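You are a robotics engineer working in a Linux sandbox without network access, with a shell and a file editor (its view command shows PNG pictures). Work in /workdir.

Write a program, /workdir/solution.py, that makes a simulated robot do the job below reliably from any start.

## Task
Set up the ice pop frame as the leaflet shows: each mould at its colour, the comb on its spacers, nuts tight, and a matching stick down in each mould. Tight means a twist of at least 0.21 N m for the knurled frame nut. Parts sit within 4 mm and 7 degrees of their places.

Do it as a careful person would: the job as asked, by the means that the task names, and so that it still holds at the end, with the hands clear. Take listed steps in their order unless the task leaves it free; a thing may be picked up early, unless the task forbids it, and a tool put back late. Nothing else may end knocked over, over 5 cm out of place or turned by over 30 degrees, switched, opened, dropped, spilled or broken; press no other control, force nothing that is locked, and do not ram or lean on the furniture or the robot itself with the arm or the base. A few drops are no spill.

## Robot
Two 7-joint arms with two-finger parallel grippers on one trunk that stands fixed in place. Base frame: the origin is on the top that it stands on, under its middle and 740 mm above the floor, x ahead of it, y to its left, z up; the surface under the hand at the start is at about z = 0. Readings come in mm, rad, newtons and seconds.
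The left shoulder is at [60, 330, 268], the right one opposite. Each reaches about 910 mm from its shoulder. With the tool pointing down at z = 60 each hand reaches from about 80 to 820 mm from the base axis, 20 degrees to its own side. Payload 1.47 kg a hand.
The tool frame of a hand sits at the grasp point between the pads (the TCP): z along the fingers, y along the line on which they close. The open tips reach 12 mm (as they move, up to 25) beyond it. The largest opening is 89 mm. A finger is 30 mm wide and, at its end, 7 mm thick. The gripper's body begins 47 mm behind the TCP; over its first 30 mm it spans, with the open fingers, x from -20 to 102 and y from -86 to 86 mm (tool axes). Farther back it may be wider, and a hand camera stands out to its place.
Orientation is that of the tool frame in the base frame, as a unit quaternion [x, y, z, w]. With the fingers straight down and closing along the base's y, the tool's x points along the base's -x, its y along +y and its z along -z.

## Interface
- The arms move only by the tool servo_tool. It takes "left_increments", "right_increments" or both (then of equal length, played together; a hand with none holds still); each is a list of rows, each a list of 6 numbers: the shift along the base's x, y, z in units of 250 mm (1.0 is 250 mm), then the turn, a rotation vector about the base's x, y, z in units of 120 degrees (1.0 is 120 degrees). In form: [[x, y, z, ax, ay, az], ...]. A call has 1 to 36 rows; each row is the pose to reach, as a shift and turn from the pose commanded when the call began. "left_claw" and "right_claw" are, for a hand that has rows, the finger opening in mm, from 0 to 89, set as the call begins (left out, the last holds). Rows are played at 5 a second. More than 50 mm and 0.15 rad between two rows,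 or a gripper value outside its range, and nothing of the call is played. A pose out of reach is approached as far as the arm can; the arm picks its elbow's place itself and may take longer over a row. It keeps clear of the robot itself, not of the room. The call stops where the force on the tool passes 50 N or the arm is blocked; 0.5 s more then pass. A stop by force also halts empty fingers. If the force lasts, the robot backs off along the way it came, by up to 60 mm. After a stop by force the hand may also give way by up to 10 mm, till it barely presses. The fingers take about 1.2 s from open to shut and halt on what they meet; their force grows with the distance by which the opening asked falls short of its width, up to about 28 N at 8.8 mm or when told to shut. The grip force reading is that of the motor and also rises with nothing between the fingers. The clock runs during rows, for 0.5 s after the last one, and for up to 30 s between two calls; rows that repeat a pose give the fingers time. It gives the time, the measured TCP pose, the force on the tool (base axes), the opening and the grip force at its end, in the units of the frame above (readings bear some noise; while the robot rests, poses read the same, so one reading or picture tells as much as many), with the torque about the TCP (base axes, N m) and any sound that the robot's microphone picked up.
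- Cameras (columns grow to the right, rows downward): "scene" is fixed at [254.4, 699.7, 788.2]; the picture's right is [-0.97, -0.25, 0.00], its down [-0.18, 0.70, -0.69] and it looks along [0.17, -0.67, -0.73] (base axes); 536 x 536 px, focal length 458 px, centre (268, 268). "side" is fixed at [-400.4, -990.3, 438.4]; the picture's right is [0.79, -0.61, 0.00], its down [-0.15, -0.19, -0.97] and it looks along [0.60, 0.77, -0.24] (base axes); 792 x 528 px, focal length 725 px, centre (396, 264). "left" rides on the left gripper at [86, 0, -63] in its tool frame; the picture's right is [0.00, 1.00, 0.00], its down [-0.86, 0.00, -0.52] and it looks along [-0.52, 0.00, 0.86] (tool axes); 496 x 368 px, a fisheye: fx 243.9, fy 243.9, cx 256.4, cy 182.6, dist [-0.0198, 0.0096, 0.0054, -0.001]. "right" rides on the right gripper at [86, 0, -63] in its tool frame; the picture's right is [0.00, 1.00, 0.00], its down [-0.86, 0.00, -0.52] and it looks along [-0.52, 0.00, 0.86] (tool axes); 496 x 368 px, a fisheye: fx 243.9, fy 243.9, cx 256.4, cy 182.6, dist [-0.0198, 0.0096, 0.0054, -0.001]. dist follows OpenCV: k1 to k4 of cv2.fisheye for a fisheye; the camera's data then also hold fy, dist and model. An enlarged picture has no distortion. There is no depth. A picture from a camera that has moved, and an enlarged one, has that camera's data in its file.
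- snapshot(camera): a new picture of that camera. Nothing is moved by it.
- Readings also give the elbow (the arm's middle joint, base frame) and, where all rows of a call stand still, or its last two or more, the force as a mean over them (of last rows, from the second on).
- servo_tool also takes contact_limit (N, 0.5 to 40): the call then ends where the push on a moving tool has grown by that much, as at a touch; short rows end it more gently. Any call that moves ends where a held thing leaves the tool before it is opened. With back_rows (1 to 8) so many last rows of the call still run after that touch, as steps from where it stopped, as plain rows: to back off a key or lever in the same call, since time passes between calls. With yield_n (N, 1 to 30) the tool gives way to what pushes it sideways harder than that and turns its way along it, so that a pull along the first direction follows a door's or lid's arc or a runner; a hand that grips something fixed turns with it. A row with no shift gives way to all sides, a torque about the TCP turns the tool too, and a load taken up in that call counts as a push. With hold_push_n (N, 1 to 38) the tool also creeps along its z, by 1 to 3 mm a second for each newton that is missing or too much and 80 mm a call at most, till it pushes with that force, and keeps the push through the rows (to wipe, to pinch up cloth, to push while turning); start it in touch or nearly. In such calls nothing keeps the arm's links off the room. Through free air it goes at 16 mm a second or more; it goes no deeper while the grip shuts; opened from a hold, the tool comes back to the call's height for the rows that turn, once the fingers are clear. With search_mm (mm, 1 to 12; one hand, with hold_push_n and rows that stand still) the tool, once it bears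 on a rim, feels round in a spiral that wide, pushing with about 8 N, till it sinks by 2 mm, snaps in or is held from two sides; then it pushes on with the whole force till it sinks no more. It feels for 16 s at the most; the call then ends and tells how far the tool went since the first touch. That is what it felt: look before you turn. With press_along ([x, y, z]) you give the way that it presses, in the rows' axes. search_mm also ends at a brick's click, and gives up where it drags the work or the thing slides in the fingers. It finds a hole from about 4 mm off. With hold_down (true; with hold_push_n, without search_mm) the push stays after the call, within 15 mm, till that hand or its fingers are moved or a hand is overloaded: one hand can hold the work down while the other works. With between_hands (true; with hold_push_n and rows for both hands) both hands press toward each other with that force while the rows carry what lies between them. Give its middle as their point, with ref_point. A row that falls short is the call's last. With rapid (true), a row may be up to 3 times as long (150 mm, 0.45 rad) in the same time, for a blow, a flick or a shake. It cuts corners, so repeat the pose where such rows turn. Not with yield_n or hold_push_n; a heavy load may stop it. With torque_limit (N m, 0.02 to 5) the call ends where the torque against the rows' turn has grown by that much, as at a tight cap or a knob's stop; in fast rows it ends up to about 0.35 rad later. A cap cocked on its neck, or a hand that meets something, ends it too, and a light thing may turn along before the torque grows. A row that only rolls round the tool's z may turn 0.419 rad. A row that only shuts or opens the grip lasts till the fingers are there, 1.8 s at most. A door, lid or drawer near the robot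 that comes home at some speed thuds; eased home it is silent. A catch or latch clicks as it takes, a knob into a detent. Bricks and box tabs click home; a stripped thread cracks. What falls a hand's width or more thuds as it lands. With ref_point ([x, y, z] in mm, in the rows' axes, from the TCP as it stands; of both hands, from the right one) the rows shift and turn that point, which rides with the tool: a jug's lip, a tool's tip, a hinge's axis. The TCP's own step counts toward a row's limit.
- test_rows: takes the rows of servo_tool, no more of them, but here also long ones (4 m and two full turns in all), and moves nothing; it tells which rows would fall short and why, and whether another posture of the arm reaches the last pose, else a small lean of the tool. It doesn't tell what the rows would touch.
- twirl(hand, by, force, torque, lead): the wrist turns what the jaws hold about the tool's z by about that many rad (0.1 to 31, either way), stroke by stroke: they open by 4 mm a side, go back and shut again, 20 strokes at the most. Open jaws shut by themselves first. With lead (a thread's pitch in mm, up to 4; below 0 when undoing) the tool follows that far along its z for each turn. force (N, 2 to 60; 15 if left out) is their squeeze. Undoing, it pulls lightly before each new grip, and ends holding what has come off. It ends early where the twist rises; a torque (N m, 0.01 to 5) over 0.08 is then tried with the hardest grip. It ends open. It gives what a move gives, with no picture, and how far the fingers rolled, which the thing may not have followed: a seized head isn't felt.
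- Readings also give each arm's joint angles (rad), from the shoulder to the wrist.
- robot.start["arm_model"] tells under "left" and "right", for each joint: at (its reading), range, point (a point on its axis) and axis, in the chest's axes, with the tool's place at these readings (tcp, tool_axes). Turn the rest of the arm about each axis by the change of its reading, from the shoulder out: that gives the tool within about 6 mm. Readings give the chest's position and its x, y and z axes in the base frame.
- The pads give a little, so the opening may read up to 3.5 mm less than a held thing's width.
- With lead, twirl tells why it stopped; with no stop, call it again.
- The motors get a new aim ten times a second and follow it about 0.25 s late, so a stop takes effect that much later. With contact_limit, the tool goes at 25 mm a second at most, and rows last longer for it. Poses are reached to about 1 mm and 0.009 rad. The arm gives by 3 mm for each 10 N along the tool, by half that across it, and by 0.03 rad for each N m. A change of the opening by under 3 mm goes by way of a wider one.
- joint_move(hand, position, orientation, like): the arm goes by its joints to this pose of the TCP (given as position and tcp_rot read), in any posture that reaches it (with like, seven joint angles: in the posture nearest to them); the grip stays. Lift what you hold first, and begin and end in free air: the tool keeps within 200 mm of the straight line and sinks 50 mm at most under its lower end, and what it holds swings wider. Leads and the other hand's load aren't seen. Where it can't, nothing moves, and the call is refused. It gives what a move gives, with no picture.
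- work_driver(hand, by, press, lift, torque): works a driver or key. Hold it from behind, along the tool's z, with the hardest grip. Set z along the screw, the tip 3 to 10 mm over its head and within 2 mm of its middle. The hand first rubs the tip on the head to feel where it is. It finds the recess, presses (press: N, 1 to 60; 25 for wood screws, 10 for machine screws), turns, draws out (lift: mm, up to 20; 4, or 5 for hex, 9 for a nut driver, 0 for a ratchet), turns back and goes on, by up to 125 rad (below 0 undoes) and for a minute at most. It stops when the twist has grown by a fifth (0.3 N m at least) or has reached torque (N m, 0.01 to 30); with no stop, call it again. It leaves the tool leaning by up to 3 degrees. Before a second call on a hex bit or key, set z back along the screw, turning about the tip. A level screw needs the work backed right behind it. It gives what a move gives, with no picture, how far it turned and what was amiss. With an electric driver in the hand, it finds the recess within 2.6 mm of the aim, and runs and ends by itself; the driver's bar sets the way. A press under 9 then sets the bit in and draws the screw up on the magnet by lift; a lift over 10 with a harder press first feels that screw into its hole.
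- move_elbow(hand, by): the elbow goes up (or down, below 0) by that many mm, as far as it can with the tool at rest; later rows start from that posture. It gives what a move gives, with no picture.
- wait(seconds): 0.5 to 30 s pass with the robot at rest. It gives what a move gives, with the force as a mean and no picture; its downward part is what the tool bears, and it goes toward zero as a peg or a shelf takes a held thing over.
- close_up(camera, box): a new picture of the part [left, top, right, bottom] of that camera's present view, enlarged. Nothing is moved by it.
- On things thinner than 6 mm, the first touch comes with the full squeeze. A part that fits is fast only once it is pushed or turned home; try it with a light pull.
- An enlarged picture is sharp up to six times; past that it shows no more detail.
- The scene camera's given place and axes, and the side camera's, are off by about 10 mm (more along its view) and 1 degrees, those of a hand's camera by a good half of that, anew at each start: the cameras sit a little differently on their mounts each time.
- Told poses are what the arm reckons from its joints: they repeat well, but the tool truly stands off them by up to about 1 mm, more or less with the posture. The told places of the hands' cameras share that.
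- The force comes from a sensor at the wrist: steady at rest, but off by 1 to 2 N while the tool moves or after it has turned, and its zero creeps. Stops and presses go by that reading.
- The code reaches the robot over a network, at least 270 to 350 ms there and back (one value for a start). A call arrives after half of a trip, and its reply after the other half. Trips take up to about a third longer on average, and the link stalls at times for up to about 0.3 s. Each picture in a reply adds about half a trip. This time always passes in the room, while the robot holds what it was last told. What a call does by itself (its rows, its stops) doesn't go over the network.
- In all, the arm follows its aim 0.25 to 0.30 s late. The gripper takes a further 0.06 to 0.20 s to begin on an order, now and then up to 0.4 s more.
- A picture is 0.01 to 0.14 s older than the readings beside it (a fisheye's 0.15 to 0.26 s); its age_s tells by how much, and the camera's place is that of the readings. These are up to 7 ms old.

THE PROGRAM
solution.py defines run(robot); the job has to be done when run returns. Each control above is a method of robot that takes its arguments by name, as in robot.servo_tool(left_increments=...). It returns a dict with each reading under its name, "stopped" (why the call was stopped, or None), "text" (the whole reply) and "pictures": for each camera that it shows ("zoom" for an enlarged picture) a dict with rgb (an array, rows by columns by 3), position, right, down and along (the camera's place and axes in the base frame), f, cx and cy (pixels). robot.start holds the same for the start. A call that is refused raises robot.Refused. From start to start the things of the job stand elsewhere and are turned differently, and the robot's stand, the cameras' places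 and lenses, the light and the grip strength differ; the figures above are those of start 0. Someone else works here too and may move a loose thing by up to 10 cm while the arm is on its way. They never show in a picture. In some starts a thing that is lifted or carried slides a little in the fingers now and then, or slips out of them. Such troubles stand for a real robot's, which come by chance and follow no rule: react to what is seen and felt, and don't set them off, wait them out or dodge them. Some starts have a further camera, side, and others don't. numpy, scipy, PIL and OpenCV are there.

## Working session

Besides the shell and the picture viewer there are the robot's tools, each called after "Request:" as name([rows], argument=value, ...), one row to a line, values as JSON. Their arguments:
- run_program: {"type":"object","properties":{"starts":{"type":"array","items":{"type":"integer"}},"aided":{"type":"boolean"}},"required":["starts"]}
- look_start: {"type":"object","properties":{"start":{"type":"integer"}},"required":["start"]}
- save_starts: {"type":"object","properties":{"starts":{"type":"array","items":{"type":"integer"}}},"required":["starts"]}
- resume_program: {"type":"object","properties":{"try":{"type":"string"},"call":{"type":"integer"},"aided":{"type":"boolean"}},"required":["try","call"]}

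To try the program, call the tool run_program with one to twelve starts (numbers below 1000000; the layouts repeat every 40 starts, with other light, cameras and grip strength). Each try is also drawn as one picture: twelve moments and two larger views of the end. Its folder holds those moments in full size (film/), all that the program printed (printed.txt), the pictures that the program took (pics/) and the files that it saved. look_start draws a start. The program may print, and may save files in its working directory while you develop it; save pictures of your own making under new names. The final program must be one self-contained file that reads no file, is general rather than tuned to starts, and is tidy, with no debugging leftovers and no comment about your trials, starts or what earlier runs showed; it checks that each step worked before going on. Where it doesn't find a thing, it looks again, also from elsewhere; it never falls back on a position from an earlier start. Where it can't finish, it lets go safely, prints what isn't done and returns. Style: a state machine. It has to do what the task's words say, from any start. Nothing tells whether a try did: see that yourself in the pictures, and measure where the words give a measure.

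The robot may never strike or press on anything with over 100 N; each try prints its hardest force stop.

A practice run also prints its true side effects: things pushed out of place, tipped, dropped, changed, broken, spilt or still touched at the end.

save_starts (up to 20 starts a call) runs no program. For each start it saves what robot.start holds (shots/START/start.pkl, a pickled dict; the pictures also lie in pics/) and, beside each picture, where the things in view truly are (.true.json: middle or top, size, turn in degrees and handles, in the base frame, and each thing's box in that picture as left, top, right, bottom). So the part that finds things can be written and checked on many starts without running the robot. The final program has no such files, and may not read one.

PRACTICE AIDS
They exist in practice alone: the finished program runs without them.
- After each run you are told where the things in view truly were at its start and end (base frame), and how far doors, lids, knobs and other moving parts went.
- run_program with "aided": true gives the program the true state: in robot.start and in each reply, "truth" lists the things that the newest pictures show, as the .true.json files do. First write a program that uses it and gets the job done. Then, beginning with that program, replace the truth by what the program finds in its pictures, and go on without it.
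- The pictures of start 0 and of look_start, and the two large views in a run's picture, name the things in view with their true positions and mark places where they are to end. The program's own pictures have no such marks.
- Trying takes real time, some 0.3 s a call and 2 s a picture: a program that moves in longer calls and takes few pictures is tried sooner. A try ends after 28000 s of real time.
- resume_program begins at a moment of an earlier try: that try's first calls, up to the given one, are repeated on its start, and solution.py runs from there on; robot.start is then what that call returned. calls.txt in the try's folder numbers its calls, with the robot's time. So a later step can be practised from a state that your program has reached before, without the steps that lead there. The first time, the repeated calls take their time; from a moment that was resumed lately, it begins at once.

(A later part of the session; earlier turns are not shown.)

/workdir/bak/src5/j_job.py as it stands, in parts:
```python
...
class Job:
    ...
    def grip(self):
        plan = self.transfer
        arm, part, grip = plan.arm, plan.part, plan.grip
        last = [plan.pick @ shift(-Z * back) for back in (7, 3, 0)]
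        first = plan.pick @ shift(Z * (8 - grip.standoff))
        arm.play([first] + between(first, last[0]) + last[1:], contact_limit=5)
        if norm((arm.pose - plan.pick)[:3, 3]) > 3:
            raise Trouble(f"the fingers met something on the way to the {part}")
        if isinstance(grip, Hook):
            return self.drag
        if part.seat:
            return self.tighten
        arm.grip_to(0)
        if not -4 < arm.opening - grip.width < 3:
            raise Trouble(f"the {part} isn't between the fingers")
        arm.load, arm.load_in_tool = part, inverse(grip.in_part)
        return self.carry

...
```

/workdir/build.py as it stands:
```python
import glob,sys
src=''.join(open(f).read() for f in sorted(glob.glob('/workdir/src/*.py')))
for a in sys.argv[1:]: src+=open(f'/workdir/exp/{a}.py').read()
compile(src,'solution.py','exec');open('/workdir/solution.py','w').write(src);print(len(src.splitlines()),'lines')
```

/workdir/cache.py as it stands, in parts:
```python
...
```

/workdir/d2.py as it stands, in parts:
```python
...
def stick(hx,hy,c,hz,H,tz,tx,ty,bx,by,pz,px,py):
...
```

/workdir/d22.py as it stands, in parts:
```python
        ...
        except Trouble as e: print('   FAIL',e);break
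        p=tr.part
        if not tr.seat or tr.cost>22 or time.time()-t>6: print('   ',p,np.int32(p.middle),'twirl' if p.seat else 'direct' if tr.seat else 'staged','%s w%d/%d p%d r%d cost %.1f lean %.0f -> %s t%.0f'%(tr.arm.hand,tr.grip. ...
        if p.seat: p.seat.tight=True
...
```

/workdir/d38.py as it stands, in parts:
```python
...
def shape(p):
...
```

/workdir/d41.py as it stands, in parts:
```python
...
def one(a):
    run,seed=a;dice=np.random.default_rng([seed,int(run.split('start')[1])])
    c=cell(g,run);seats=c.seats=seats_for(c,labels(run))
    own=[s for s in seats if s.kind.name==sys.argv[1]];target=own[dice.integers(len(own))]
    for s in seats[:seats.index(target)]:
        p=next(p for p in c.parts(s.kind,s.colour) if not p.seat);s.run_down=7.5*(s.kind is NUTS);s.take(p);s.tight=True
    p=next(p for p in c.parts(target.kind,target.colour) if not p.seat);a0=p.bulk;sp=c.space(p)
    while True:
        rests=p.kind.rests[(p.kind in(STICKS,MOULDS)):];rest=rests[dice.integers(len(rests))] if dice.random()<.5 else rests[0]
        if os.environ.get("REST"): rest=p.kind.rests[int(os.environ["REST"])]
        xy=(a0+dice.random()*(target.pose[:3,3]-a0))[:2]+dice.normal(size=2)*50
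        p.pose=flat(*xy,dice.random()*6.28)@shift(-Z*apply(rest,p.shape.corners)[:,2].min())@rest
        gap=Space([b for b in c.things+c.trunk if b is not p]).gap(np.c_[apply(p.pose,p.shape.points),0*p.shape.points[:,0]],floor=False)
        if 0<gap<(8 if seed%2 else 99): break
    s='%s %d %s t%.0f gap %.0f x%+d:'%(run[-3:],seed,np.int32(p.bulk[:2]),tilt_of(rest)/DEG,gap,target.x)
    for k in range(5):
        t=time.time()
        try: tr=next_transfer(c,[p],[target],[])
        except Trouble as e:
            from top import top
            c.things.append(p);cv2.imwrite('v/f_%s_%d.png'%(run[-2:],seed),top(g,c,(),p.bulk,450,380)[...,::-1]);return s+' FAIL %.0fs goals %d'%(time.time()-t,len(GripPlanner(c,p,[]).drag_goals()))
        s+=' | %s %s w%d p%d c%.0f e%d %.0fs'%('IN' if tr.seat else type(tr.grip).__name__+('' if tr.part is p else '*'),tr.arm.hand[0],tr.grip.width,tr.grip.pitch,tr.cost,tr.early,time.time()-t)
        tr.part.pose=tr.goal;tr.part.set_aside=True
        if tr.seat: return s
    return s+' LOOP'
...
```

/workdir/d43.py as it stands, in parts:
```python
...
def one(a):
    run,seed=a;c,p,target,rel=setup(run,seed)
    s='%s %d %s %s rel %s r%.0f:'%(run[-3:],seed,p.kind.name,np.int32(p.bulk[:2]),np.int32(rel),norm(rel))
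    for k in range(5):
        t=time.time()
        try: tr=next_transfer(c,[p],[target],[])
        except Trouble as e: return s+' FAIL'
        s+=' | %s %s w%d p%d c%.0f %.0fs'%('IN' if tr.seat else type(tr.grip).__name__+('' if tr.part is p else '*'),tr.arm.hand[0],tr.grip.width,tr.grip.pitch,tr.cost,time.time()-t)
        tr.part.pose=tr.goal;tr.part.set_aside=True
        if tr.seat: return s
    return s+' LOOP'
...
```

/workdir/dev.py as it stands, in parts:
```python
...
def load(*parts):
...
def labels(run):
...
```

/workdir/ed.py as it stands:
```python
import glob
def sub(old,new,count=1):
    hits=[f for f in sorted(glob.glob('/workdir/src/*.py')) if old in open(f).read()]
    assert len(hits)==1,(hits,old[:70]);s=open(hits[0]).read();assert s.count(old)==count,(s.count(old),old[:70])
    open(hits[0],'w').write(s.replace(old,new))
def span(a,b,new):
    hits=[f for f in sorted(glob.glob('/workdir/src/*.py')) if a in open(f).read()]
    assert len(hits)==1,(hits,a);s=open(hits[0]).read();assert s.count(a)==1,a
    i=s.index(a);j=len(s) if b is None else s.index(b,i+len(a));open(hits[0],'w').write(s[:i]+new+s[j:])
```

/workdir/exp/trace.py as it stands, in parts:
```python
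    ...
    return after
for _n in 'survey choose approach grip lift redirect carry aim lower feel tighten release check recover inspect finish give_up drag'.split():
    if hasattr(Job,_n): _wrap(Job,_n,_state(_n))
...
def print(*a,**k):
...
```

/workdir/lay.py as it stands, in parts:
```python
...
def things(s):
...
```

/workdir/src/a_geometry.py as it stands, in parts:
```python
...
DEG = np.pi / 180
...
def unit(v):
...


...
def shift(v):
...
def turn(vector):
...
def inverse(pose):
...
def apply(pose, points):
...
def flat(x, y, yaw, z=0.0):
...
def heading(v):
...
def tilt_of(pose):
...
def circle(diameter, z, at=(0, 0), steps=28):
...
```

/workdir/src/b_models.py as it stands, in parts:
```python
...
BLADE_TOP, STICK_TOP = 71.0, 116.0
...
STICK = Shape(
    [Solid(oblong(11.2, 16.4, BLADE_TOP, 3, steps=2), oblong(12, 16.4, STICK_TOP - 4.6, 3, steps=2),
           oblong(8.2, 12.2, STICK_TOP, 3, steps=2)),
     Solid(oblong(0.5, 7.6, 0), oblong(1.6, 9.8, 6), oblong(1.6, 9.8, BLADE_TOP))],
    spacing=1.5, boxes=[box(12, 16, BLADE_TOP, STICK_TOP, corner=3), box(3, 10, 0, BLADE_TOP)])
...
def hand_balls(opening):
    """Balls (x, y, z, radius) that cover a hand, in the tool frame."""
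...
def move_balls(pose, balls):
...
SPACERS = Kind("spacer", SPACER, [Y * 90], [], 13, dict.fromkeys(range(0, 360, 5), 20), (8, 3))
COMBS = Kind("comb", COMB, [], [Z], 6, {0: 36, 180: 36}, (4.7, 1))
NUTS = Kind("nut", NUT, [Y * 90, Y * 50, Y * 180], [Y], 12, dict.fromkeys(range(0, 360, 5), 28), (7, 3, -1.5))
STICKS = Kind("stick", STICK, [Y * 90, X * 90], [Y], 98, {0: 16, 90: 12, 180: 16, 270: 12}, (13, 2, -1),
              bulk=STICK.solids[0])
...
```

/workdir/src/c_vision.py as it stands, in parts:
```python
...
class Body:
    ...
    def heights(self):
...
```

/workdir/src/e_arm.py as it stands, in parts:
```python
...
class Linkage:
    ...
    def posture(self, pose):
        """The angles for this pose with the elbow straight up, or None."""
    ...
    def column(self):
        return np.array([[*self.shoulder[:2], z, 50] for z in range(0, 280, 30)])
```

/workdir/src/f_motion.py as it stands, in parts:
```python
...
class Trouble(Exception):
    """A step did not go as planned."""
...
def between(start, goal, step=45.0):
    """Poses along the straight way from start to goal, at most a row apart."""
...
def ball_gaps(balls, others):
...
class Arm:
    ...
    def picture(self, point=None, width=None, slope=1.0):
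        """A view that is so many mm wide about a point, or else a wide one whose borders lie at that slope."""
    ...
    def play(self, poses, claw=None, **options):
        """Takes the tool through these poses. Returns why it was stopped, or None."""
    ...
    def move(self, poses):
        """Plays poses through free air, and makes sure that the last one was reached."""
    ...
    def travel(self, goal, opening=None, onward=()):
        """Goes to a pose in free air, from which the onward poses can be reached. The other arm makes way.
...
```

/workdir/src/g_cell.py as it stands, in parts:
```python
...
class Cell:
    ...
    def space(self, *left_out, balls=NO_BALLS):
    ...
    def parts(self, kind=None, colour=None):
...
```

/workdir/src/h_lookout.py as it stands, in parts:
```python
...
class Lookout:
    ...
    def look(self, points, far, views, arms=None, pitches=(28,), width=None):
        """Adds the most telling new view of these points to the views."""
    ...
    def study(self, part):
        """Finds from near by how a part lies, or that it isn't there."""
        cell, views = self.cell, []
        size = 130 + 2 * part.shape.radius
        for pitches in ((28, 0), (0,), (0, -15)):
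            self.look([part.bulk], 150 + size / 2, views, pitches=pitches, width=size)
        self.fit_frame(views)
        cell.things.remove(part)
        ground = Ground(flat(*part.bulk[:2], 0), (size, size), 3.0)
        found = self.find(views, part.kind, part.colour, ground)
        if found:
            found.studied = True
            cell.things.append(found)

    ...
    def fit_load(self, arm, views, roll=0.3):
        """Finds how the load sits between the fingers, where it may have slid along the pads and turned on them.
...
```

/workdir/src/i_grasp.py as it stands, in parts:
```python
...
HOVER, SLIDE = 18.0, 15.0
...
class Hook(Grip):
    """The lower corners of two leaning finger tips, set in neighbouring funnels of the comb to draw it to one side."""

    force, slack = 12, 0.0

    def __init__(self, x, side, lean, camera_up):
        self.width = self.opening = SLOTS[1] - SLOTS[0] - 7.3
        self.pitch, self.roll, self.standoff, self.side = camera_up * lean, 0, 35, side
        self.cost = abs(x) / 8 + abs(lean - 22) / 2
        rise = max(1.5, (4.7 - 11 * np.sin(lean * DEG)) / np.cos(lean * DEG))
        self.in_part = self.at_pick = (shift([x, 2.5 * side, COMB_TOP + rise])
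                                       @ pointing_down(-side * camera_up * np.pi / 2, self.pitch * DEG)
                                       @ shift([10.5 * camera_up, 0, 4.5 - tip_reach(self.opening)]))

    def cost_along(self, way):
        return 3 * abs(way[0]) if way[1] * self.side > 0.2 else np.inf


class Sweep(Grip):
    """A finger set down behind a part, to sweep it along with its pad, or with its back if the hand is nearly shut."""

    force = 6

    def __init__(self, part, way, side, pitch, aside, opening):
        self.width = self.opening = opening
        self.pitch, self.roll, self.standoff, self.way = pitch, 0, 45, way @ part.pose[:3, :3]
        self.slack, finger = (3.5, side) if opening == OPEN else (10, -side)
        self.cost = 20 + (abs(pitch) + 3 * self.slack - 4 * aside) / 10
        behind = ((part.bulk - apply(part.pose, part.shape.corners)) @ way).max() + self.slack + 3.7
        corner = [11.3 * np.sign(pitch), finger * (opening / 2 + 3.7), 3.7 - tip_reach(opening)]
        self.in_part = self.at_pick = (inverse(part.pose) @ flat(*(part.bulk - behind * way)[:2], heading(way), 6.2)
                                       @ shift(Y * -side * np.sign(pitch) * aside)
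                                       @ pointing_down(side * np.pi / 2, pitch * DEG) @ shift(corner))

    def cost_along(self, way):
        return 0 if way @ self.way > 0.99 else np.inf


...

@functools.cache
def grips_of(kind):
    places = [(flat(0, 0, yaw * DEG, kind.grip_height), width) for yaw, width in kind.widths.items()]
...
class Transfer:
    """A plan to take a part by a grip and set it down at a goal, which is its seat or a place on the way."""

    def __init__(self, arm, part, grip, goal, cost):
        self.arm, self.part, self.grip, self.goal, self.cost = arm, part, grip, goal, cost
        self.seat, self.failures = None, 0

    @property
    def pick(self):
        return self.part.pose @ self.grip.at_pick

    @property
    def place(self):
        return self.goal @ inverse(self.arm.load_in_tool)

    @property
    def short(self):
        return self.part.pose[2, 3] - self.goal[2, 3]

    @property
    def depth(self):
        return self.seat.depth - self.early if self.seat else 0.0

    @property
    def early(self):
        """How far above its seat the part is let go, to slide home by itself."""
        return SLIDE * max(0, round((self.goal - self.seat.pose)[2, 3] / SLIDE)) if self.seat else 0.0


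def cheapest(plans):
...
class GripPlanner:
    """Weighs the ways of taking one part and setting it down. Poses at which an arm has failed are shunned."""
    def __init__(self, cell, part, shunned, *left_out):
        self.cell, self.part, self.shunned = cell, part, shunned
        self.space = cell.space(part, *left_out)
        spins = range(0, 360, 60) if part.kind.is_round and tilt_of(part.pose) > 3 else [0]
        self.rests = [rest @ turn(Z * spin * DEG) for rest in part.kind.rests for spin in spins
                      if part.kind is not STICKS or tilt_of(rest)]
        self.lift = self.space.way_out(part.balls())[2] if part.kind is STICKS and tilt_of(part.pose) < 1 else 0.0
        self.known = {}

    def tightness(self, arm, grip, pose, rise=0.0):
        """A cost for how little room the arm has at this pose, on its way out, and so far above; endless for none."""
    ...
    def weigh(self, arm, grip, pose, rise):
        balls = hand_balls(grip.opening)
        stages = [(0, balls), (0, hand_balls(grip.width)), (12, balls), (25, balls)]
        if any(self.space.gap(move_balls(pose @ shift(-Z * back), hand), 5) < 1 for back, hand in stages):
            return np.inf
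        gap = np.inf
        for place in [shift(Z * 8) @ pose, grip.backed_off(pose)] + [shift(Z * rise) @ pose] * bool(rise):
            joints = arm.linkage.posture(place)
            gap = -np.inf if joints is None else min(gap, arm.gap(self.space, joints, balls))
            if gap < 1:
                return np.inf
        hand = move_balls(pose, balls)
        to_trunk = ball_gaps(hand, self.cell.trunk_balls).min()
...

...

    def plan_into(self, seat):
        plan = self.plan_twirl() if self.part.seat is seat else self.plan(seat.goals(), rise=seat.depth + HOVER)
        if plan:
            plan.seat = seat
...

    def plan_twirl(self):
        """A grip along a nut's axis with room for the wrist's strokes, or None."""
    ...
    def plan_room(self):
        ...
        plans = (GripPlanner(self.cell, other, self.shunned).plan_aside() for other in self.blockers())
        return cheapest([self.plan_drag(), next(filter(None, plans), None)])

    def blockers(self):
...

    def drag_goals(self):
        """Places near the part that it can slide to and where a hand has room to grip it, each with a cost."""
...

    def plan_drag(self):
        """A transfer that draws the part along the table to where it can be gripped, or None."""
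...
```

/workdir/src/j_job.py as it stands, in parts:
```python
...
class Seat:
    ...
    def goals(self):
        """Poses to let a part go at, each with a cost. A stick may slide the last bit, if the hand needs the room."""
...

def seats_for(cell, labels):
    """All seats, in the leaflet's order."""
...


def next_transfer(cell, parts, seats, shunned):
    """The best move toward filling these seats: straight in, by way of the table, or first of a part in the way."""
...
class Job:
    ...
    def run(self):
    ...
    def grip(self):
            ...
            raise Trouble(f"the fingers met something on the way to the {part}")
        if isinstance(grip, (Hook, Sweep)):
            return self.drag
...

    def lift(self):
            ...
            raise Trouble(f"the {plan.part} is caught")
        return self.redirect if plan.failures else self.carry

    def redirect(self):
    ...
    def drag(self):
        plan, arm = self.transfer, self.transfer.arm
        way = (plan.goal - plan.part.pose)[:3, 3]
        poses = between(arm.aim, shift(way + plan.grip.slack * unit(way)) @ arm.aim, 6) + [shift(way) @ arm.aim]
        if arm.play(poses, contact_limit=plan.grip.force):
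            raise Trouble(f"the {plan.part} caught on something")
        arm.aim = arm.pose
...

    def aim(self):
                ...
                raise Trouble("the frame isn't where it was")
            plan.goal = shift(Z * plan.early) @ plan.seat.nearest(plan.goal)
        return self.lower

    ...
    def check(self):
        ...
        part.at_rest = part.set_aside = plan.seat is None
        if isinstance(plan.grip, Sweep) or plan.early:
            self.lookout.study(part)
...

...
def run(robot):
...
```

View /workdir/v/a.png

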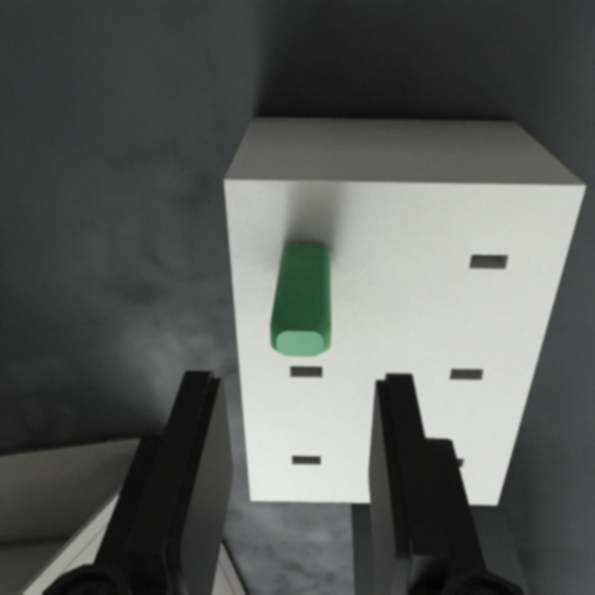

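```bash
cd /workdir && python3 - <<'E'
from ed import *
sub('''    force, slack = 12, 0.0

''','')
sub('''        return 3 * abs(way[0]) if way[1] * self.side > 0.2 else np.inf
''','''        return 3 * abs(way[0]) if way[1] * self.side > 0.2 else np.inf
''')
span("class Sweep(Grip):","@functools.cache\ndef grips_of",'''class Rake(Grip):
    """The blade of a stick in a grip, set down behind a part to sweep it one way. It may slant to the side."""

    SLACK = 4.0

    def __init__(self, part, grip, way, slant, flip):
        self.width = self.opening = grip.width
        self.cost, self.way = 20 + abs(slant) / 10, way @ part.pose[:3, :3]
        back = part.bulk - apply(part.pose, part.shape.points)
        behind = (back[np.abs(back @ np.cross(Z, way)) < 9] @ way).max() + self.SLACK + 1
        self.stick_in_part = (inverse(part.pose) @ flat(*(part.bulk - behind * way)[:2], heading(way), 9)
                              @ turn(X * slant * DEG) @ turn(Z * flip * DEG) @ shift(Z * -5.8))
        self.in_part = self.at_pick = self.stick_in_part @ grip.in_part
        self.stick = inverse(grip.in_part)
        self.blade = np.pad(apply(self.stick, STICK.points[::6]), ((0, 0), (0, 1)))

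    def backed_off(self, pose):
        return pose @ shift(self.stick[:3, 2] * 70)

    def cost_along(self, way):
        return 0 if way @ self.way > 0.99 else np.inf


HOOKS = [Hook(*hook) for hook in itertools.product((0, -48, 48), (-1, 1), (22, 16, 12, 32), (1, -1))]


def ways_round(part):
    return circle(2, 0, steps=24) @ turn(Z * heading(part.pose[:3, 1]))[:3, :3].T


''')
sub("""        self.seat, self.failures = None, 0
""","""        self.seat = self.errand = None
        self.failures = 0
""")
sub('''    """A plan to take a part by a grip and set it down at a goal, which is its seat or a place on the way."""
''','''    """A plan to take a part by a grip and set it down at a goal, which is its seat or a place on the way.

    A borrowed stick first goes on an errand: a transfer in which it rakes another part.
    """
''')
sub("""        self.space = cell.space(part, *left_out)
""","""        self.space, self.blade_space = cell.space(part, *left_out), cell.space(part, *cell.trunk)
""")
sub("""            return np.inf
        gap = np.inf
        for place in""","""            return np.inf
        if isinstance(grip, Rake) and self.blade_space.gap(move_balls(pose, grip.blade), 5) < 1.5:
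            return np.inf
        gap = np.inf
        for place in""")
sub("""    def plan_into(self, seat):
        plan = self.plan_twirl() if self.part.seat is seat else self.plan(seat.goals(), rise=seat.depth + HOVER)
""","""    def plan_into(self, seat, arms=None):
        plan = self.plan_twirl() if self.part.seat is seat else self.plan(seat.goals(), arms, seat.depth + HOVER)
""")
sub("""        return cheapest([self.plan_drag(), next(filter(None, plans), None)])
""","""        drag = self.plan_drag(HOOKS, self.cell.arms) if self.part.kind is COMBS else self.plan_rake()
        return cheapest([drag, next(filter(None, plans), None)])
""")
sub("""    def drag_goals(self):""","""    @functools.cached_property
    def drag_goals(self):""")
span("    def plan_drag(self):",None,'''    def plan_drag(self, holds, arms):
        """A transfer that draws the part by one of these holds along the table to where it can be gripped, or None."""
        part, best, limit = self.part, None, np.inf
        for hold, arm in itertools.product(sorted(holds, key=lambda hold: hold.cost), arms):
            for cost, goal in itertools.takewhile(lambda option: hold.cost + option[0] < limit, self.drag_goals):
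                way = (goal - part.pose)[:3, 3]
                cost += hold.cost + hold.cost_along(unit(way) @ part.pose[:3, :3])
                for share, weight in ((0, 1), (1, 1), (1 / 3, 0.2), (2 / 3, 0.2)):
                    if cost < limit:
                        cost += weight * self.tightness(arm, hold, shift(share * way) @ part.pose @ hold.in_part)
                if cost < limit:
                    best, limit = Transfer(arm, part, hold, goal, cost), cost - 1
        return best

    def plan_rake(self):
        """A transfer that borrows a stick from its holder to rake the part out, or None."""
        cell, plans = self.cell, []
        sticks = [stick for stick in cell.parts(STICKS) if stick.at_rest and not stick.seat and tilt_of(stick.pose) < 0.1]
        for arm in cell.arms if self.part.heights.max() < 60 else []:
            loan = cheapest(GripPlanner(cell, stick, self.shunned).plan_into(Slit(stick), [arm]) for stick in sticks)
            if loan:
                holds = itertools.product(ways_round(self.part), range(-60, 61, 15), (0, 180))
                loan.errand = self.plan_drag([Rake(self.part, loan.grip, *hold) for hold in holds], [arm])
                loan.cost += loan.errand.cost if loan.errand else np.inf
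                plans.append(loan)
        return cheapest(plans)
''')
sub('''def seats_for(cell, labels):''','''class Slit(Seat):
    """The place in the holder where a stick stands, and to which it goes back."""

    pose = None

    def __init__(self, stick):
        super().__init__(None, STICKS, stick.colour, 0)
        self.pose, self.depth = stick.pose, BLADE_TOP

    def take(self, part):
        part.pose, part.at_rest = self.pose, True


def seats_for(cell, labels):''')
sub("isinstance(grip, (Hook, Sweep))","isinstance(grip, Hook)")
sub("isinstance(plan.grip, Sweep) or plan.early","plan.early")
sub("""        return self.redirect if plan.failures else self.carry
""","""        return self.rake if plan.errand else self.redirect if plan.failures else self.carry

    def rake(self):
        \"\"\"Sweeps a part out of its corner with the held stick. Where it has got to is found out later.\"\"\"
        plan, arm = self.transfer, self.transfer.arm
        errand, plan.errand = plan.errand, None
        part, rake, way = errand.part, errand.grip, (errand.goal - errand.part.pose)[:3, 3]
        self.shunned.append((arm, errand.pick))
        arm.travel(rake.backed_off(errand.pick), onward=between(rake.backed_off(errand.pick), errand.pick))
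        self.lookout.fit_load(arm, [arm.picture(plan.part.middle, 130)])
        part.at_rest = part.studied = False
        start = part.pose @ rake.stick_in_part @ inverse(arm.load_in_tool)
        end = shift(way + rake.SLACK * unit(way)) @ start
        if not arm.play(between(arm.aim, start, 6), contact_limit=4):
            arm.play(between(arm.aim, end, 6) + [shift(way) @ start], contact_limit=4)
        arm.move(between(arm.aim, rake.backed_off(arm.aim), 20))
        return self.carry
""")
span("        way = (plan.goal - plan.part.pose)[:3, 3]\n        poses =","            raise Trouble(f\"the {plan.part} caught","""        if arm.play(between(arm.aim, shift((plan.goal - plan.part.pose)[:3, 3]) @ arm.aim, 5.5), contact_limit=12):
""")
sub("""        return np.array([[*self.shoulder[:2], z, 50] for z in range(0, 280, 30)])""","""        \"\"\"Balls that cover the column under the shoulder, from the plugs at its foot upward.\"\"\"
        x, y, _ = self.shoulder
        return np.array([[x - 75, y, 35, 22]] + [[x, y, z, 50] for z in range(0, 280, 30)])""")
for f in('d41.py','d43.py'):
    s=open(f).read().replace(".drag_goals()",".drag_goals")
    s=s.replace("        tr.part.pose=tr.goal;","        if tr.errand: tr=tr.errand;s+=' RAKE %s slant %.0f c%.0f'%(np.int32((tr.goal-p.pose)[:2,3]),tilt_of(p.pose@tr.grip.stick_in_part)/DEG,tr.cost)\n        tr.part.pose=tr.goal;");open(f,'w').write(s)
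s=open('d22.py').read().replace("        p=tr.part\n","        if tr.errand: e=tr.errand;print('    RAKE',tr.arm.hand,tr.grip.width,tr.grip.pitch,e.part,np.int32((e.goal-e.part.pose)[:2,3]),tilt_of(e.part.pose@e.grip.stick_in_part)/DEG,e.cost,time.time()-t);e.part.pose=e.goal;continue\n        p=tr.part\n");open('d22.py','w').write(s)
E
python3 build.py logtail trace; time python3 d22.py runs/031_start100 runs/031_start69 | cut -c1-900
cat > d44.py <<'E'
from d43 import *
from multiprocessing import Pool
with Pool(2) as P:
    for o in P.imap(one,[('runs/031_start100',6),('runs/031_start71',2),('runs/031_start78',4),('runs/031_start88',4),('runs/025_start57',1),('runs/025_start60',4),('runs/025_start68',6)]): print(o,flush=True)
E
python3 d44.py
```

```text
2479 lines
runs/031_start100
    RAKE right 16 0 yellow nut [-132  121] 15.000000000000142 44.28991994776444 30.1407253742218
runs/031_start69
    blue comb [292  68   6] staged left w40/40 p22 r0 cost 1.8 lean 22 -> [274  69   0] t0 1.2s
100 6 nut [ 156 -328] rel [95  0] r96: | IN r w16 p0 c39 33s RAKE [ -55 -106] slant 45 c39 | IN r w28 p-30 c15 1s
t71 2 spacer [ 56 253] rel [ -3 -76] r77: | IN l w16 p0 c33 22s RAKE [-85 -28] slant 30 c32 | IN l w20 p-20 c14 1s
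t78 4 nut [ 102 -262] rel [42 67] r80: | IN r w16 p0 c28 33s RAKE [-27  31] slant 30 c27 | IN l w28 p-20 c11 1s
t88 4 nut [  94 -257] rel [34 72] r80: | IN r w16 p0 c29 33s RAKE [-30  28] slant 30 c28 | IN l w28 p-20 c11 0s
t57 1 nut [129 298] rel [ 69 -31] r77: | IN r w16 p0 c31 34s RAKE [40 35] slant 45 c30 | IN r w28 p-20 c7 0s
t60 4 nut [ 156 -325] rel [96  4] r97: | IN r w16 p0 c38 32s RAKE [-14 119] slant 15 c38 | IN l w28 p0 c9 0s
t68 6 nut [125 282] rel [ 65 -47] r81: | IN r w16 p0 c31 33s RAKE [52 13] slant 45 c30 | IN r w28 p-20 c7 0s
real	0m43.357s
user	0m43.403s
sys	0m0.123s
```

```bash
cd /workdir && cat > /tmp/t.py <<'E'
import sys;sys.path.insert(0,'/workdir')
from cache import *
import time,cProfile,pstats
g=load();globals().update(g)
c=cell(g,'runs/031_start100');p=min(c.parts(NUTS),key=lambda p:p.pose[1,3])
for q in c.parts(SPACERS)+c.parts(COMBS): c.things.remove(q)
P=GripPlanner(c,p,[])
for arm in c.arms:
    t=time.time()
    loan=cheapest(GripPlanner(c,s,[]).plan_into(Slit(s),[arm]) for s in c.parts(STICKS));print(arm.hand,loan.cost,loan.grip.width,loan.grip.pitch,time.time()-t)
    for gr in [loan.grip]+[x for x in grips_of(STICKS) if x.cost<3 and x.pitch in(0,30,-30,60,-60) and x.in_part[:3,1]@[1,1,0]>0]:
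        H=[Rake(p,gr,*h) for h in itertools.product(ways_round(p), range(-60, 61, 15), (0, 180))]
        e=P.plan_drag(H,[arm])
        if e:
            hand=move_balls(e.pick,hand_balls(16))
            print('  ',gr.width,gr.pitch,np.int32((e.goal-p.pose)[:2,3]),round(tilt_of(p.pose@e.grip.stick_in_part)/DEG),'cost %.1f'%e.cost,'tight %.1f'%P.tightness(arm,e.grip,e.pick),'trunk %.0f'%ball_gaps(hand,c.trunk_balls).min(),'lean %.0f'%(180-tilt_of(e.pick)/DEG),np.round(arm.linkage.posture(e.pick),2),'%.1f'%(time.time()-t))
c.seats=seats_for(c,labels('runs/031_start100'))
cProfile.run("next_transfer(c,[p],[c.seats[10]],[])",'/tmp/p');pstats.Stats('/tmp/p').sort_stats('cumtime').print_stats(14)
E
python3 /tmp/t.py | cut -c1-150
```

```text
left 1.9553253867698066 16 0 0.17365717887878418
   16 0 [-132  121] 15 cost 48.5 tight 5.4 trunk 34 lean 15 [1.33 0.48 0.   1.79 0.32 0.75 0.36] 2.1
   12 0 [-79  41] 30 cost 34.0 tight 1.1 trunk 77 lean 30 [1.31 0.35 0.   2.09 0.89 0.45 1.62] 2.8
   12 30 [-2 53] 15 cost 38.1 tight 6.8 trunk 35 lean 45 [ 1.14  0.92  0.    1.13  0.72  1.48 -2.18] 3.0
   16 -60 [-20  66] 15 cost 31.9 tight 1.4 trunk 39 lean 61 [ 1.38  0.62  0.    2.32 -0.04 -0.86 -2.83] 3.4
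   16 -30 [ 39 175] 15 cost 46.2 tight 6.7 trunk 34 lean 33 [1.32 0.49 0.   1.86 0.88 0.59 2.03] 3.7
   16 0 [-132  121] 15 cost 48.5 tight 5.4 trunk 34 lean 15 [1.33 0.48 0.   1.79 0.32 0.75 0.36] 3.9
   16 30 [ 39 175] 15 cost 48.1 tight 8.2 trunk 34 lean 33 [ 1.32  0.49  0.    1.86  0.88  0.59 -1.11] 4.1
   16 60 [-20  66] 15 cost 32.7 tight 2.1 trunk 39 lean 61 [ 1.38  0.62  0.    2.32 -0.04 -0.86  0.31] 4.3
right 0.6417429570590953 16 0 0.07415366172790527
   16 0 [-132  121] 15 cost 44.3 tight 2.2 trunk 34 lean 15 [ 0.63 -1.    0.    3.09 -0.05  1.3   1.39] 0.4
   12 0 [-16  51] 15 cost 27.4 tight 0.5 trunk 39 lean 15 [ 0.38 -1.05  0.    3.11  0.02  1.34  0.07] 1.0
   16 -60 [-20  66] 15 cost 31.2 tight 0.8 trunk 39 lean 61 [ 1.3  -0.09  0.    2.78 -0.37  1.48 -0.48] 1.6
   16 -30 [-79  41] 30 cost 34.7 tight 0.0 trunk 59 lean 41 [ 1.32 -0.41  0.    2.91 -0.41  1.29 -1.23] 1.8
   16 0 [-132  121] 15 cost 44.3 tight 2.2 trunk 34 lean 15 [ 0.63 -1.    0.    3.09 -0.05  1.3   1.39] 2.0
   16 30 [-79  41] 30 cost 34.7 tight 0.0 trunk 59 lean 41 [ 1.32 -0.41  0.    2.91 -0.41  1.29  1.91] 2.2
   16 60 [-20  66] 15 cost 31.2 tight 0.8 trunk 39 lean 61 [ 1.3  -0.09  0.    2.78 -0.37  1.48  2.66] 2.4
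Wed Dec 23 04:21:38 2026    /tmp/p

         24128970 function calls (23940014 primitive calls) in 38.418 seconds

   Ordered by: cumulative time
   List reduced from 236 to 14 due to restriction <14>

   ncalls  tottime  percall  cumtime  percall filename:lineno(function)
        1    0.000    0.000   38.418   38.418 {built-in method builtins.exec}
        1    0.002    0.002   38.418   38.418 <string>:1(<module>)
        1    0.000    0.000   38.416   38.416 /workdir/src/j_job.py:91(next_transfer)
 188939/6    0.037    0.000   38.415    6.402 {built-in method builtins.min}
      8/4    0.000    0.000   38.415    9.604 /workdir/src/i_grasp.py:130(cheapest)
     24/5    0.000    0.000   38.415    7.683 /workdir/src/i_grasp.py:131(<genexpr>)
       25    0.658    0.026   28.900    1.156 /workdir/src/i_grasp.py:199(plan)
   188829    0.635    0.000   28.743    0.000 /workdir/src/i_grasp.py:159(tightness)
   133791    0.255    0.000   28.069    0.000 /workdir/src/i_grasp.py:166(weigh)
        2    0.000    0.000   23.538   11.769 /workdir/src/j_job.py:105(<genexpr>)
        1    0.000    0.000   23.538   23.538 /workdir/src/i_grasp.py:297(plan_room)
   134668    0.048    0.000   22.866    0.000 {built-in method builtins.any}
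   275953    0.531    0.000   22.850    0.000 /workdir/src/i_grasp.py:169(<genexpr>)
   161808    1.709    0.000   22.029    0.000 /workdir/src/f_motion.py:56(gap)
```

```bash
cd /workdir && python3 - <<'E'
from ed import *
sub("""    def plan_into(self, seat, arms=None):
        plan = self.plan_twirl() if self.part.seat is seat else self.plan(seat.goals(), arms, seat.depth + HOVER)
""","""    def plan_into(self, seat):
        plan = self.plan_twirl() if self.part.seat is seat else self.plan(seat.goals(), rise=seat.depth + HOVER)
""")
sub("grip, way, slant, flip):","grip, way, slant):")
sub(" @ turn(Z * flip * DEG) @ shift(Z * -5.8))"," @ shift(Z * -5.8))")
span("        cell, plans = self.cell, []\n        sticks =",None,'''        cell, part, plans = self.cell, self.part, []
        lenders = [GripPlanner(cell, stick, self.shunned) for stick in cell.parts(STICKS)
                   if stick.at_rest and not stick.seat and tilt_of(stick.pose) < 0.1 and part.heights.max() < 60]
        for arm, grip in itertools.product(cell.arms, grips_of(STICKS)):
            loans = (Transfer(arm, lender.part, grip, lender.part.pose,
                              lender.tightness(arm, grip, lender.part.pose @ grip.at_pick, BLADE_TOP + HOVER))
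                     for lender in lenders if grip.is_coaxial and grip.cost < 3)
            if loan := cheapest(loans):
                rakes = [Rake(part, grip, way, slant) for way in ways_round(part) for slant in range(-60, 61, 15)]
                loan.seat, loan.errand = Slit(loan.part), self.plan_drag(rakes, [arm])
                loan.cost += loan.errand.cost if loan.errand else np.inf
                plans.append(loan)
        return cheapest(plans)
''')
s=open('exp/trace.py').read().replace("grip lift redirect","grip lift rake redirect");open('exp/trace.py','w').write(s)
E
python3 d22.py runs/031_start100; python3 d44.py; python3 mkres.py runs/031_start100 278; python3 build.py logtail trace res
```

```text
runs/031_start100
    RAKE right 12 0 yellow nut [-16  51] 15.000000000000167 27.373684756928704 30.594374895095825
100 6 nut [ 156 -328] rel [95  0] r96: | IN r w12 p0 c27 33s RAKE [ 12 -40] slant 15 c27 | IN r w28 p-30 c15 1s
t71 2 spacer [ 56 253] rel [ -3 -76] r77: | IN l w16 p0 c32 23s RAKE [-85 -28] slant 30 c32 | IN l w20 p-20 c14 1s
t78 4 nut [ 102 -262] rel [42 67] r80: | IN r w12 p0 c27 32s RAKE [-27  31] slant 30 c27 | IN l w28 p-20 c11 1s
t88 4 nut [  94 -257] rel [34 72] r80: | IN r w12 p0 c28 31s RAKE [-30  28] slant 30 c28 | IN l w28 p-20 c11 0s
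t57 1 nut [129 298] rel [ 69 -31] r77: | IN l w12 p0 c30 34s RAKE [40 35] slant 45 c30 | IN r w28 p-20 c7 0s
t60 4 nut [ 156 -325] rel [96  4] r97: | IN r w12 p0 c27 31s RAKE [ 15 -38] slant 15 c27 | IN r w28 p-30 c14 1s
t68 6 nut [125 282] rel [ 65 -47] r81: | IN r w16 p0 c30 31s RAKE [52 13] slant 45 c30 | IN r w28 p-20 c7 0s
state 278 choose t 611.1
2510 lines
```

Request:
resume_program(try="runs/031_start100", call=278)

```text
start 100: the program ran to its end; ended at 1105 s after 194 calls; force stops 0; side effects: none; picture: runs/032_start100/film.png
truly, at the start (base frame, mm): ice pop frame middle [392.0, 84.0, 65.0], turned -84.0 degrees; orange pop mould middle [403.0, 385.0, 50.0], turned -90.0 degrees; pink pop mould middle [317.0, 325.0, 50.0], turned -90.0 degrees; green pop mould middle [255.0, 557.0, 42.0], turned -5.0 degrees; orange pop mould middle [317.0, 385.0, 50.0], turned -90.0 degrees; green pop mould middle [533.0, 286.0, 42.0], turned 50.0 degrees; pink pop mould middle [416.0, 536.0, 42.0], turned -83.0 degrees; orange pop stick middle [220.0, -295.0, 62.0], turned -91.0 degrees; pink pop stick middle [281.0, -248.0, 62.0], turned -91.0 degrees; green pop stick middle [280.0, -296.0, 62.0], turned -91.0 degrees; orange pop stick middle [282.0, -200.0, 62.0], turned -91.0 degrees; green pop stick middle [222.0, -199.0, 62.0], turned -91.0 degrees; pink pop stick middle [221.0, -247.0, 62.0], turned -91.0 degrees; stick comb middle [257.0, 36.0, 6.0], turned -79.0 degrees; spacer middle [168.0, 223.0, 11.0], turned 4.0 degrees; spacer middle [158.0, -74.0, 11.0], turned 82.0 degrees
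truly, at the end (base frame, mm): ice pop frame middle [391.0, 84.0, 65.0], turned -84.0 degrees; orange pop mould middle [395.0, 60.0, 52.0], turned -85.0 degrees; pink pop mould middle [404.0, -36.0, 52.0], turned -84.0 degrees; green pop mould middle [390.0, 108.0, 52.0], turned 96.0 degrees; orange pop mould middle [380.0, 203.0, 52.0], turned -84.0 degrees; green pop mould middle [400.0, 12.0, 52.0], turned 96.0 degrees; pink pop mould middle [385.0, 156.0, 52.0], turned -85.0 degrees; orange pop stick middle [395.0, 60.0, 96.0], turned -84.0 degrees; pink pop stick middle [404.0, -35.0, 96.0], turned -84.0 degrees; green pop stick middle [399.0, 12.0, 96.0], turned -84.0 degrees; orange pop stick middle [380.0, 203.0, 96.0], turned -84.0 degrees; green pop stick middle [390.0, 108.0, 96.0], turned -84.0 degrees; pink pop stick middle [385.0, 156.0, 96.0], turned -84.0 degrees; stick comb middle [392.0, 84.0, 108.0], turned -84.0 degrees; spacer middle [375.0, 253.0, 91.0], turned -33.0 degrees; spacer middle [409.0, -86.0, 91.0], turned 78.0 degrees
Trouble in 'choose': no camera can get a view of it
The frame is set up.
t 1103.9 calls 194
```

```bash
cd /workdir && head -32 runs/032_start100/notes.txt | cut -c1-170; python3 lg.py runs/032_start100 8 30 | cut -c1-200 | grep -v test_rows
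```

```text
  0   611 == orange stick (281.4 -199.5 4.0|0.0 0.0 88.7) right w12/26 p0 r0 cost 27.3 -> orange stick at +0 mm cpu 33.4
  5   645     refit orange stick [0.2 -0.2 -0.0|-0.0 0.0 -0.0] 0.83
  7   651   grip 12.1 [ 0.  -0.2  0. ]
 13   660     load [-2.0 -0.4 2.3|-0.1 -0.2 0.0] 0.57 250
 21   673     load [-0.1 -0.1 -0.2|0.0 -0.3 -0.1] 0.67 488
 21   673     frame True [0.0 0.0 0.6|0.0 0.0 0.0] 0.00 0
 22   677 stopped servo_tool stopped in row 7 (right hand): the force on the tool changed by as much as was asked; the commanded pose now lies on the row's line, as far a
 22   677   lower [0.0 -0.2 67.3|-0.1 0.0 0.1] [-0.8  0.  -0.2] [0.   0.01 0.01]
 23   679   feel [0.0 0.0 45.2|0.0 0.0 0.0] [-0.3  0.1  0.1] [0. 0. 0.]
 24   682   lower [0.0 0.2 -0.6|-0.0 -0.1 -0.1] [-0.3 -0.2  0. ] [ 0.03 -0.01 -0.01]
 27   685     frame True [0.0 0.0 0.0|0.0 0.0 0.0] 0.00 0
 27   685     refit orange stick [-1.9 1.2 -2.5|0.5 0.9 -0.1] 0.66
 27   685 TROUBLE choose no camera can get a view of it
 36   695     frame True [0.2 0.3 -0.2|0.0 0.0 0.1] 0.77 1291
 36   695   recover cpu 1.1
 36   695 == yellow nut (122.8 -218.9 0.0|-0.0 -0.0 -67.1) left w28/42 p-10 r0 cost 7.1 -> yellow nut at +170 mm cpu 0.4
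 36   695     detour 76 cpu 0.3
 45   718     refit yellow nut [-1.0 -1.4 0.0|-0.0 0.0 -0.0] 0.88
 47   724   grip 27.2 [ 0.1  0.2 -0.1]
 54   730     load [-0.2 -0.4 -0.3|0.1 -0.1 -0.0] 0.92 289
 54   730     frame True [-0.7 -0.0 0.1|0.0 0.0 -0.0] 0.91 145
 55   734 stopped servo_tool stopped in row 7 (left hand): the force on the tool changed by as much as was asked; the commanded pose now lies on the row's line, as far al
 55   734   lower [-0.5 -0.2 5.6|-0.1 0.2 0.1] [-1.4  0.6 -0.3] [0.03 0.06 0.  ]
 56   736   feel [0.0 0.0 -0.1|0.0 0.0 0.0] [-5.7  3.6  8.9] [0.1  0.17 0.02]
 57   738   lower [-0.0 0.0 -0.3|0.1 0.1 -0.0] [-5.8  4.   9. ] [0.05 0.19 0.  ]
 60   741     frame True [-0.6 0.2 0.1|0.0 0.0 0.0] 1.00 82
 60   741     refit yellow nut [-0.6 2.8 1.6|1.3 -0.2 -2.1] 0.96
 60   741 == yellow nut (408.1 -84.0 121.5|0.0 0.0 -11.0) left w28/42 p0 r0 cost 1.0 -> yellow nut at +170 mm cpu 0.4
 64   746     refit yellow nut [0.4 -0.8 0.0|-0.0 0.0 -0.0] 0.85
 65   749   grip 41.9 [-0.2  0.1  0.1]
 66   816   tighten [0.2 -0.3 4.1|-0.0 0.0 -0.0] [-2.5  3.7  0.5] [-0.56 -0.36 -0.02]
 69   819     frame True [0.9 0.0 0.1|0.0 0.0 -0.4] 1.00 92
9 656.1 servo_tool right {'contact_limit': 8} rows 6 err [-0.5 -0.5  0.2] [-0.  -0.1 -0. ] pos [281.3, -200.1, 199.2] F [-0.5, 0.0, -0.3] M [0.01, -0.07, -0.01] g 12.1 27.6 
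11 659.5 servo_tool right {} rows 11 err [ 0.1  0.2 -0.1] [-0.4  0.3 -0.1] pos [188.0, -274.6, 177.3] F [-1.1, 0.4, -0.4] M [-0.07, -0.16, 0.02] g 12.1 28.2 
13 close_up right 
14 664.3 servo_tool right {'contact_limit': 4} rows 12 err [ 0.1  0.8 -0.1] [-0.2 -0.1 -0. ] pos [173.3, -278.8, 111.3] F [0.2, -0.2, 0.2] M [0.05, 0.01, -0.02] g 12.1 27.3 
15 667.7 servo_tool right {'contact_limit': 4} rows 11 err [-0.3 -0.2  0.4] [ 0.4 -0.   0. ] pos [156.9, -227.6, 111.7] F [-0.1, 0.0, -0.4] M [0.0, 0.0, 0.0] g 12.1 27.6 
16 669.4 servo_tool right {} rows 4 err [ 0.6 -0.  -0.2] [0. 0. 0.] pos [174.6, -222.4, 179.2] F [0.1, 0.4, 0.1] M [-0.05, 0.0, 0.02] g 12.1 27.9 
18 672.9 servo_tool right {} rows 11 err [ 0.7 -0.1  1. ] [-0.1 -0.1  0. ] pos [284.3, -199.8, 206.3] F [0.8, -1.0, 0.2] M [0.15, 0.14, 0.02] g 12.1 27.9 
20 close_up right 
21 close_up right 
22 677.0 servo_tool right {'contact_limit': 7} rows 19 err [-0.7 -0.2 67. ] [0.  0.1 0.1] pos [283.5, -200.1, 183.4] F [-0.8, 0.0, -0.2] M [0.0, 0.01, 0.01] g 12.1 27.9 stopped in row 7 (right hand): 
23 679.4 servo_tool right {'hold_push_n': 8, 'press_along': [0, 0, -1]} rows 7 err [ -0.4   0.2 -22.1] [0. 0. 0.] pos [283.1, -199.9, 161.3] F [-0.3, 0.1, 0.1] M [0.0, 0.0, 0.0] g 12.1 28.2 
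24 682.3 servo_tool right {'contact_limit': 7} rows 10 err [-0.2  0.2 -0.1] [-0.  -0.1 -0.1] pos [282.9, -199.7, 115.5] F [-0.3, -0.2, 0.0] M [0.03, -0.01, -0.01] g 12.1 28.1 
25 683.8 servo_tool right {'right_claw': 26.0} rows 1 err [ 0.  -0.1  0. ] [0. 0. 0.] pos [282.9, -199.8, 115.5] F [0.0, -0.1, 0.0] M [0.02, 0.0, -0.01] g 25.9 0.0 
26 685.3 servo_tool right {} rows 3 err [ 0.2 -0.2  0.1] [ 0.1 -0.   0. ] pos [282.6, -200.0, 174.6] F [0.2, 0.1, 0.0] M [0.0, 0.03, -0.01] g 25.9 0.0 
27 close_up right 
29 688.2 servo_tool left {} rows 5 err [-0.2  0.6  0.2] [ 0.2 -0.1 -0.1] pos [327.3, 194.0, 293.6] F [0.7, 0.0, 0.2] M [0.03, 0.1, -0.05] g 41.9 0.1 
30 close_up left 
```

```bash
cd /workdir && python3 - <<'E'
from ed import *
sub("""        self.lookout.fit_load(arm, [arm.picture(plan.part.middle, 130)])
        part.at_rest = part.studied = False
        start = part.pose @ rake.stick_in_part @ inverse(arm.load_in_tool)
        end = shift(way + rake.SLACK * unit(way)) @ start
""","""        part.at_rest = part.studied = False
""")
sub("""        part, rake, way = errand.part, errand.grip, (errand.goal - errand.part.pose)[:3, 3]
        self.shunned.append((arm, errand.pick))
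        arm.travel(rake.backed_off(errand.pick), onward=between(rake.backed_off(errand.pick), errand.pick))
""","""        part, rake, start = errand.part, errand.grip, errand.pick
        way = (errand.goal - part.pose)[:3, 3]
        end = shift(way + rake.SLACK * unit(way)) @ start
        self.shunned.append((arm, start))
        arm.travel(rake.backed_off(start), onward=between(rake.backed_off(start), start) + between(start, end))
""")
span("        self.stick_in_part = (inverse","        self.stick = inverse(grip.in_part)","""        stick = flat(*(part.bulk - behind * way)[:2], heading(way), 9) @ turn(X * slant * DEG) @ shift(Z * -5.8)
        self.in_part = self.at_pick = inverse(part.pose) @ stick @ grip.in_part
""")
sub("""            self.look([part.bulk], 150 + size / 2, views, pitches=pitches, width=size)
""","""            try:
                self.look([part.bulk], 150 + size / 2, views, pitches=pitches, width=size)
            except NoWay:
                self.look([part.bulk], 270 + size / 2, views, pitches=(28, 0), width=size)
""")
for f in('d41.py','d43.py','d22.py'):
    s=open(f).read().replace("tr.grip.stick_in_part","tr.grip.in_part@tr.grip.stick").replace("e.grip.stick_in_part","e.grip.in_part@e.grip.stick");open(f,'w').write(s)
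E
python3 mkres.py runs/031_start88 291; python3 build.py logtail trace res
```

```text
state 291 recover t 655.0
2511 lines
```

Request:
resume_program(try="runs/031_start88", call=291)

```text
start 88: the program ran to its end; ended at 1186 s after 205 calls; force stops 0; side effects: none; picture: runs/033_start88/film.png
truly, at the start (base frame, mm): ice pop frame middle [324.0, -23.0, 65.0], turned -78.0 degrees; orange pop mould middle [555.0, 270.0, 42.0], turned -113.0 degrees; pink pop mould middle [317.0, 225.0, 50.0], turned -90.0 degrees; green pop mould middle [378.0, 453.0, 42.0], turned -47.0 degrees; orange pop mould middle [317.0, 285.0, 50.0], turned -90.0 degrees; green pop mould middle [403.0, 225.0, 50.0], turned -90.0 degrees; pink pop mould middle [562.0, 361.0, 42.0], turned 13.0 degrees; orange pop stick middle [297.0, -401.0, 62.0], turned -116.0 degrees; pink pop stick middle [372.0, -384.0, 62.0], turned -116.0 degrees; green pop stick middle [351.0, -427.0, 62.0], turned -116.0 degrees; orange pop stick middle [393.0, -341.0, 62.0], turned -116.0 degrees; green pop stick middle [339.0, -314.0, 62.0], turned -116.0 degrees; pink pop stick middle [318.0, -358.0, 62.0], turned -116.0 degrees; stick comb middle [151.0, 49.0, 6.0], turned -84.0 degrees; spacer middle [220.0, 223.0, 11.0], turned -50.0 degrees; spacer middle [200.0, -306.0, 11.0], turned 135.0 degrees
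truly, at the end (base frame, mm): ice pop frame middle [324.0, -23.0, 65.0], turned -78.0 degrees; orange pop mould middle [331.0, -46.0, 52.0], turned -78.0 degrees; pink pop mould middle [351.0, -139.0, 52.0], turned -78.0 degrees; green pop mould middle [320.0, 0.0, 52.0], turned -77.0 degrees; orange pop mould middle [299.0, 94.0, 52.0], turned -78.0 degrees; green pop mould middle [341.0, -94.0, 52.0], turned -78.0 degrees; pink pop mould middle [310.0, 47.0, 52.0], turned -77.0 degrees; orange pop stick middle [331.0, -46.0, 96.0], turned -78.0 degrees; pink pop stick middle [351.0, -140.0, 96.0], turned -77.0 degrees; green pop stick middle [341.0, -93.0, 96.0], turned -77.0 degrees; orange pop stick middle [300.0, 95.0, 96.0], turned -78.0 degrees; green pop stick middle [320.0, 1.0, 96.0], turned -78.0 degrees; pink pop stick middle [309.0, 47.0, 96.0], turned -78.0 degrees; stick comb middle [325.0, -22.0, 108.0], turned -78.0 degrees; spacer middle [289.0, 144.0, 91.0], turned -34.0 degrees; spacer middle [362.0, -189.0, 91.0], turned 101.0 degrees
The frame is set up.
t 1185.0 calls 205
```

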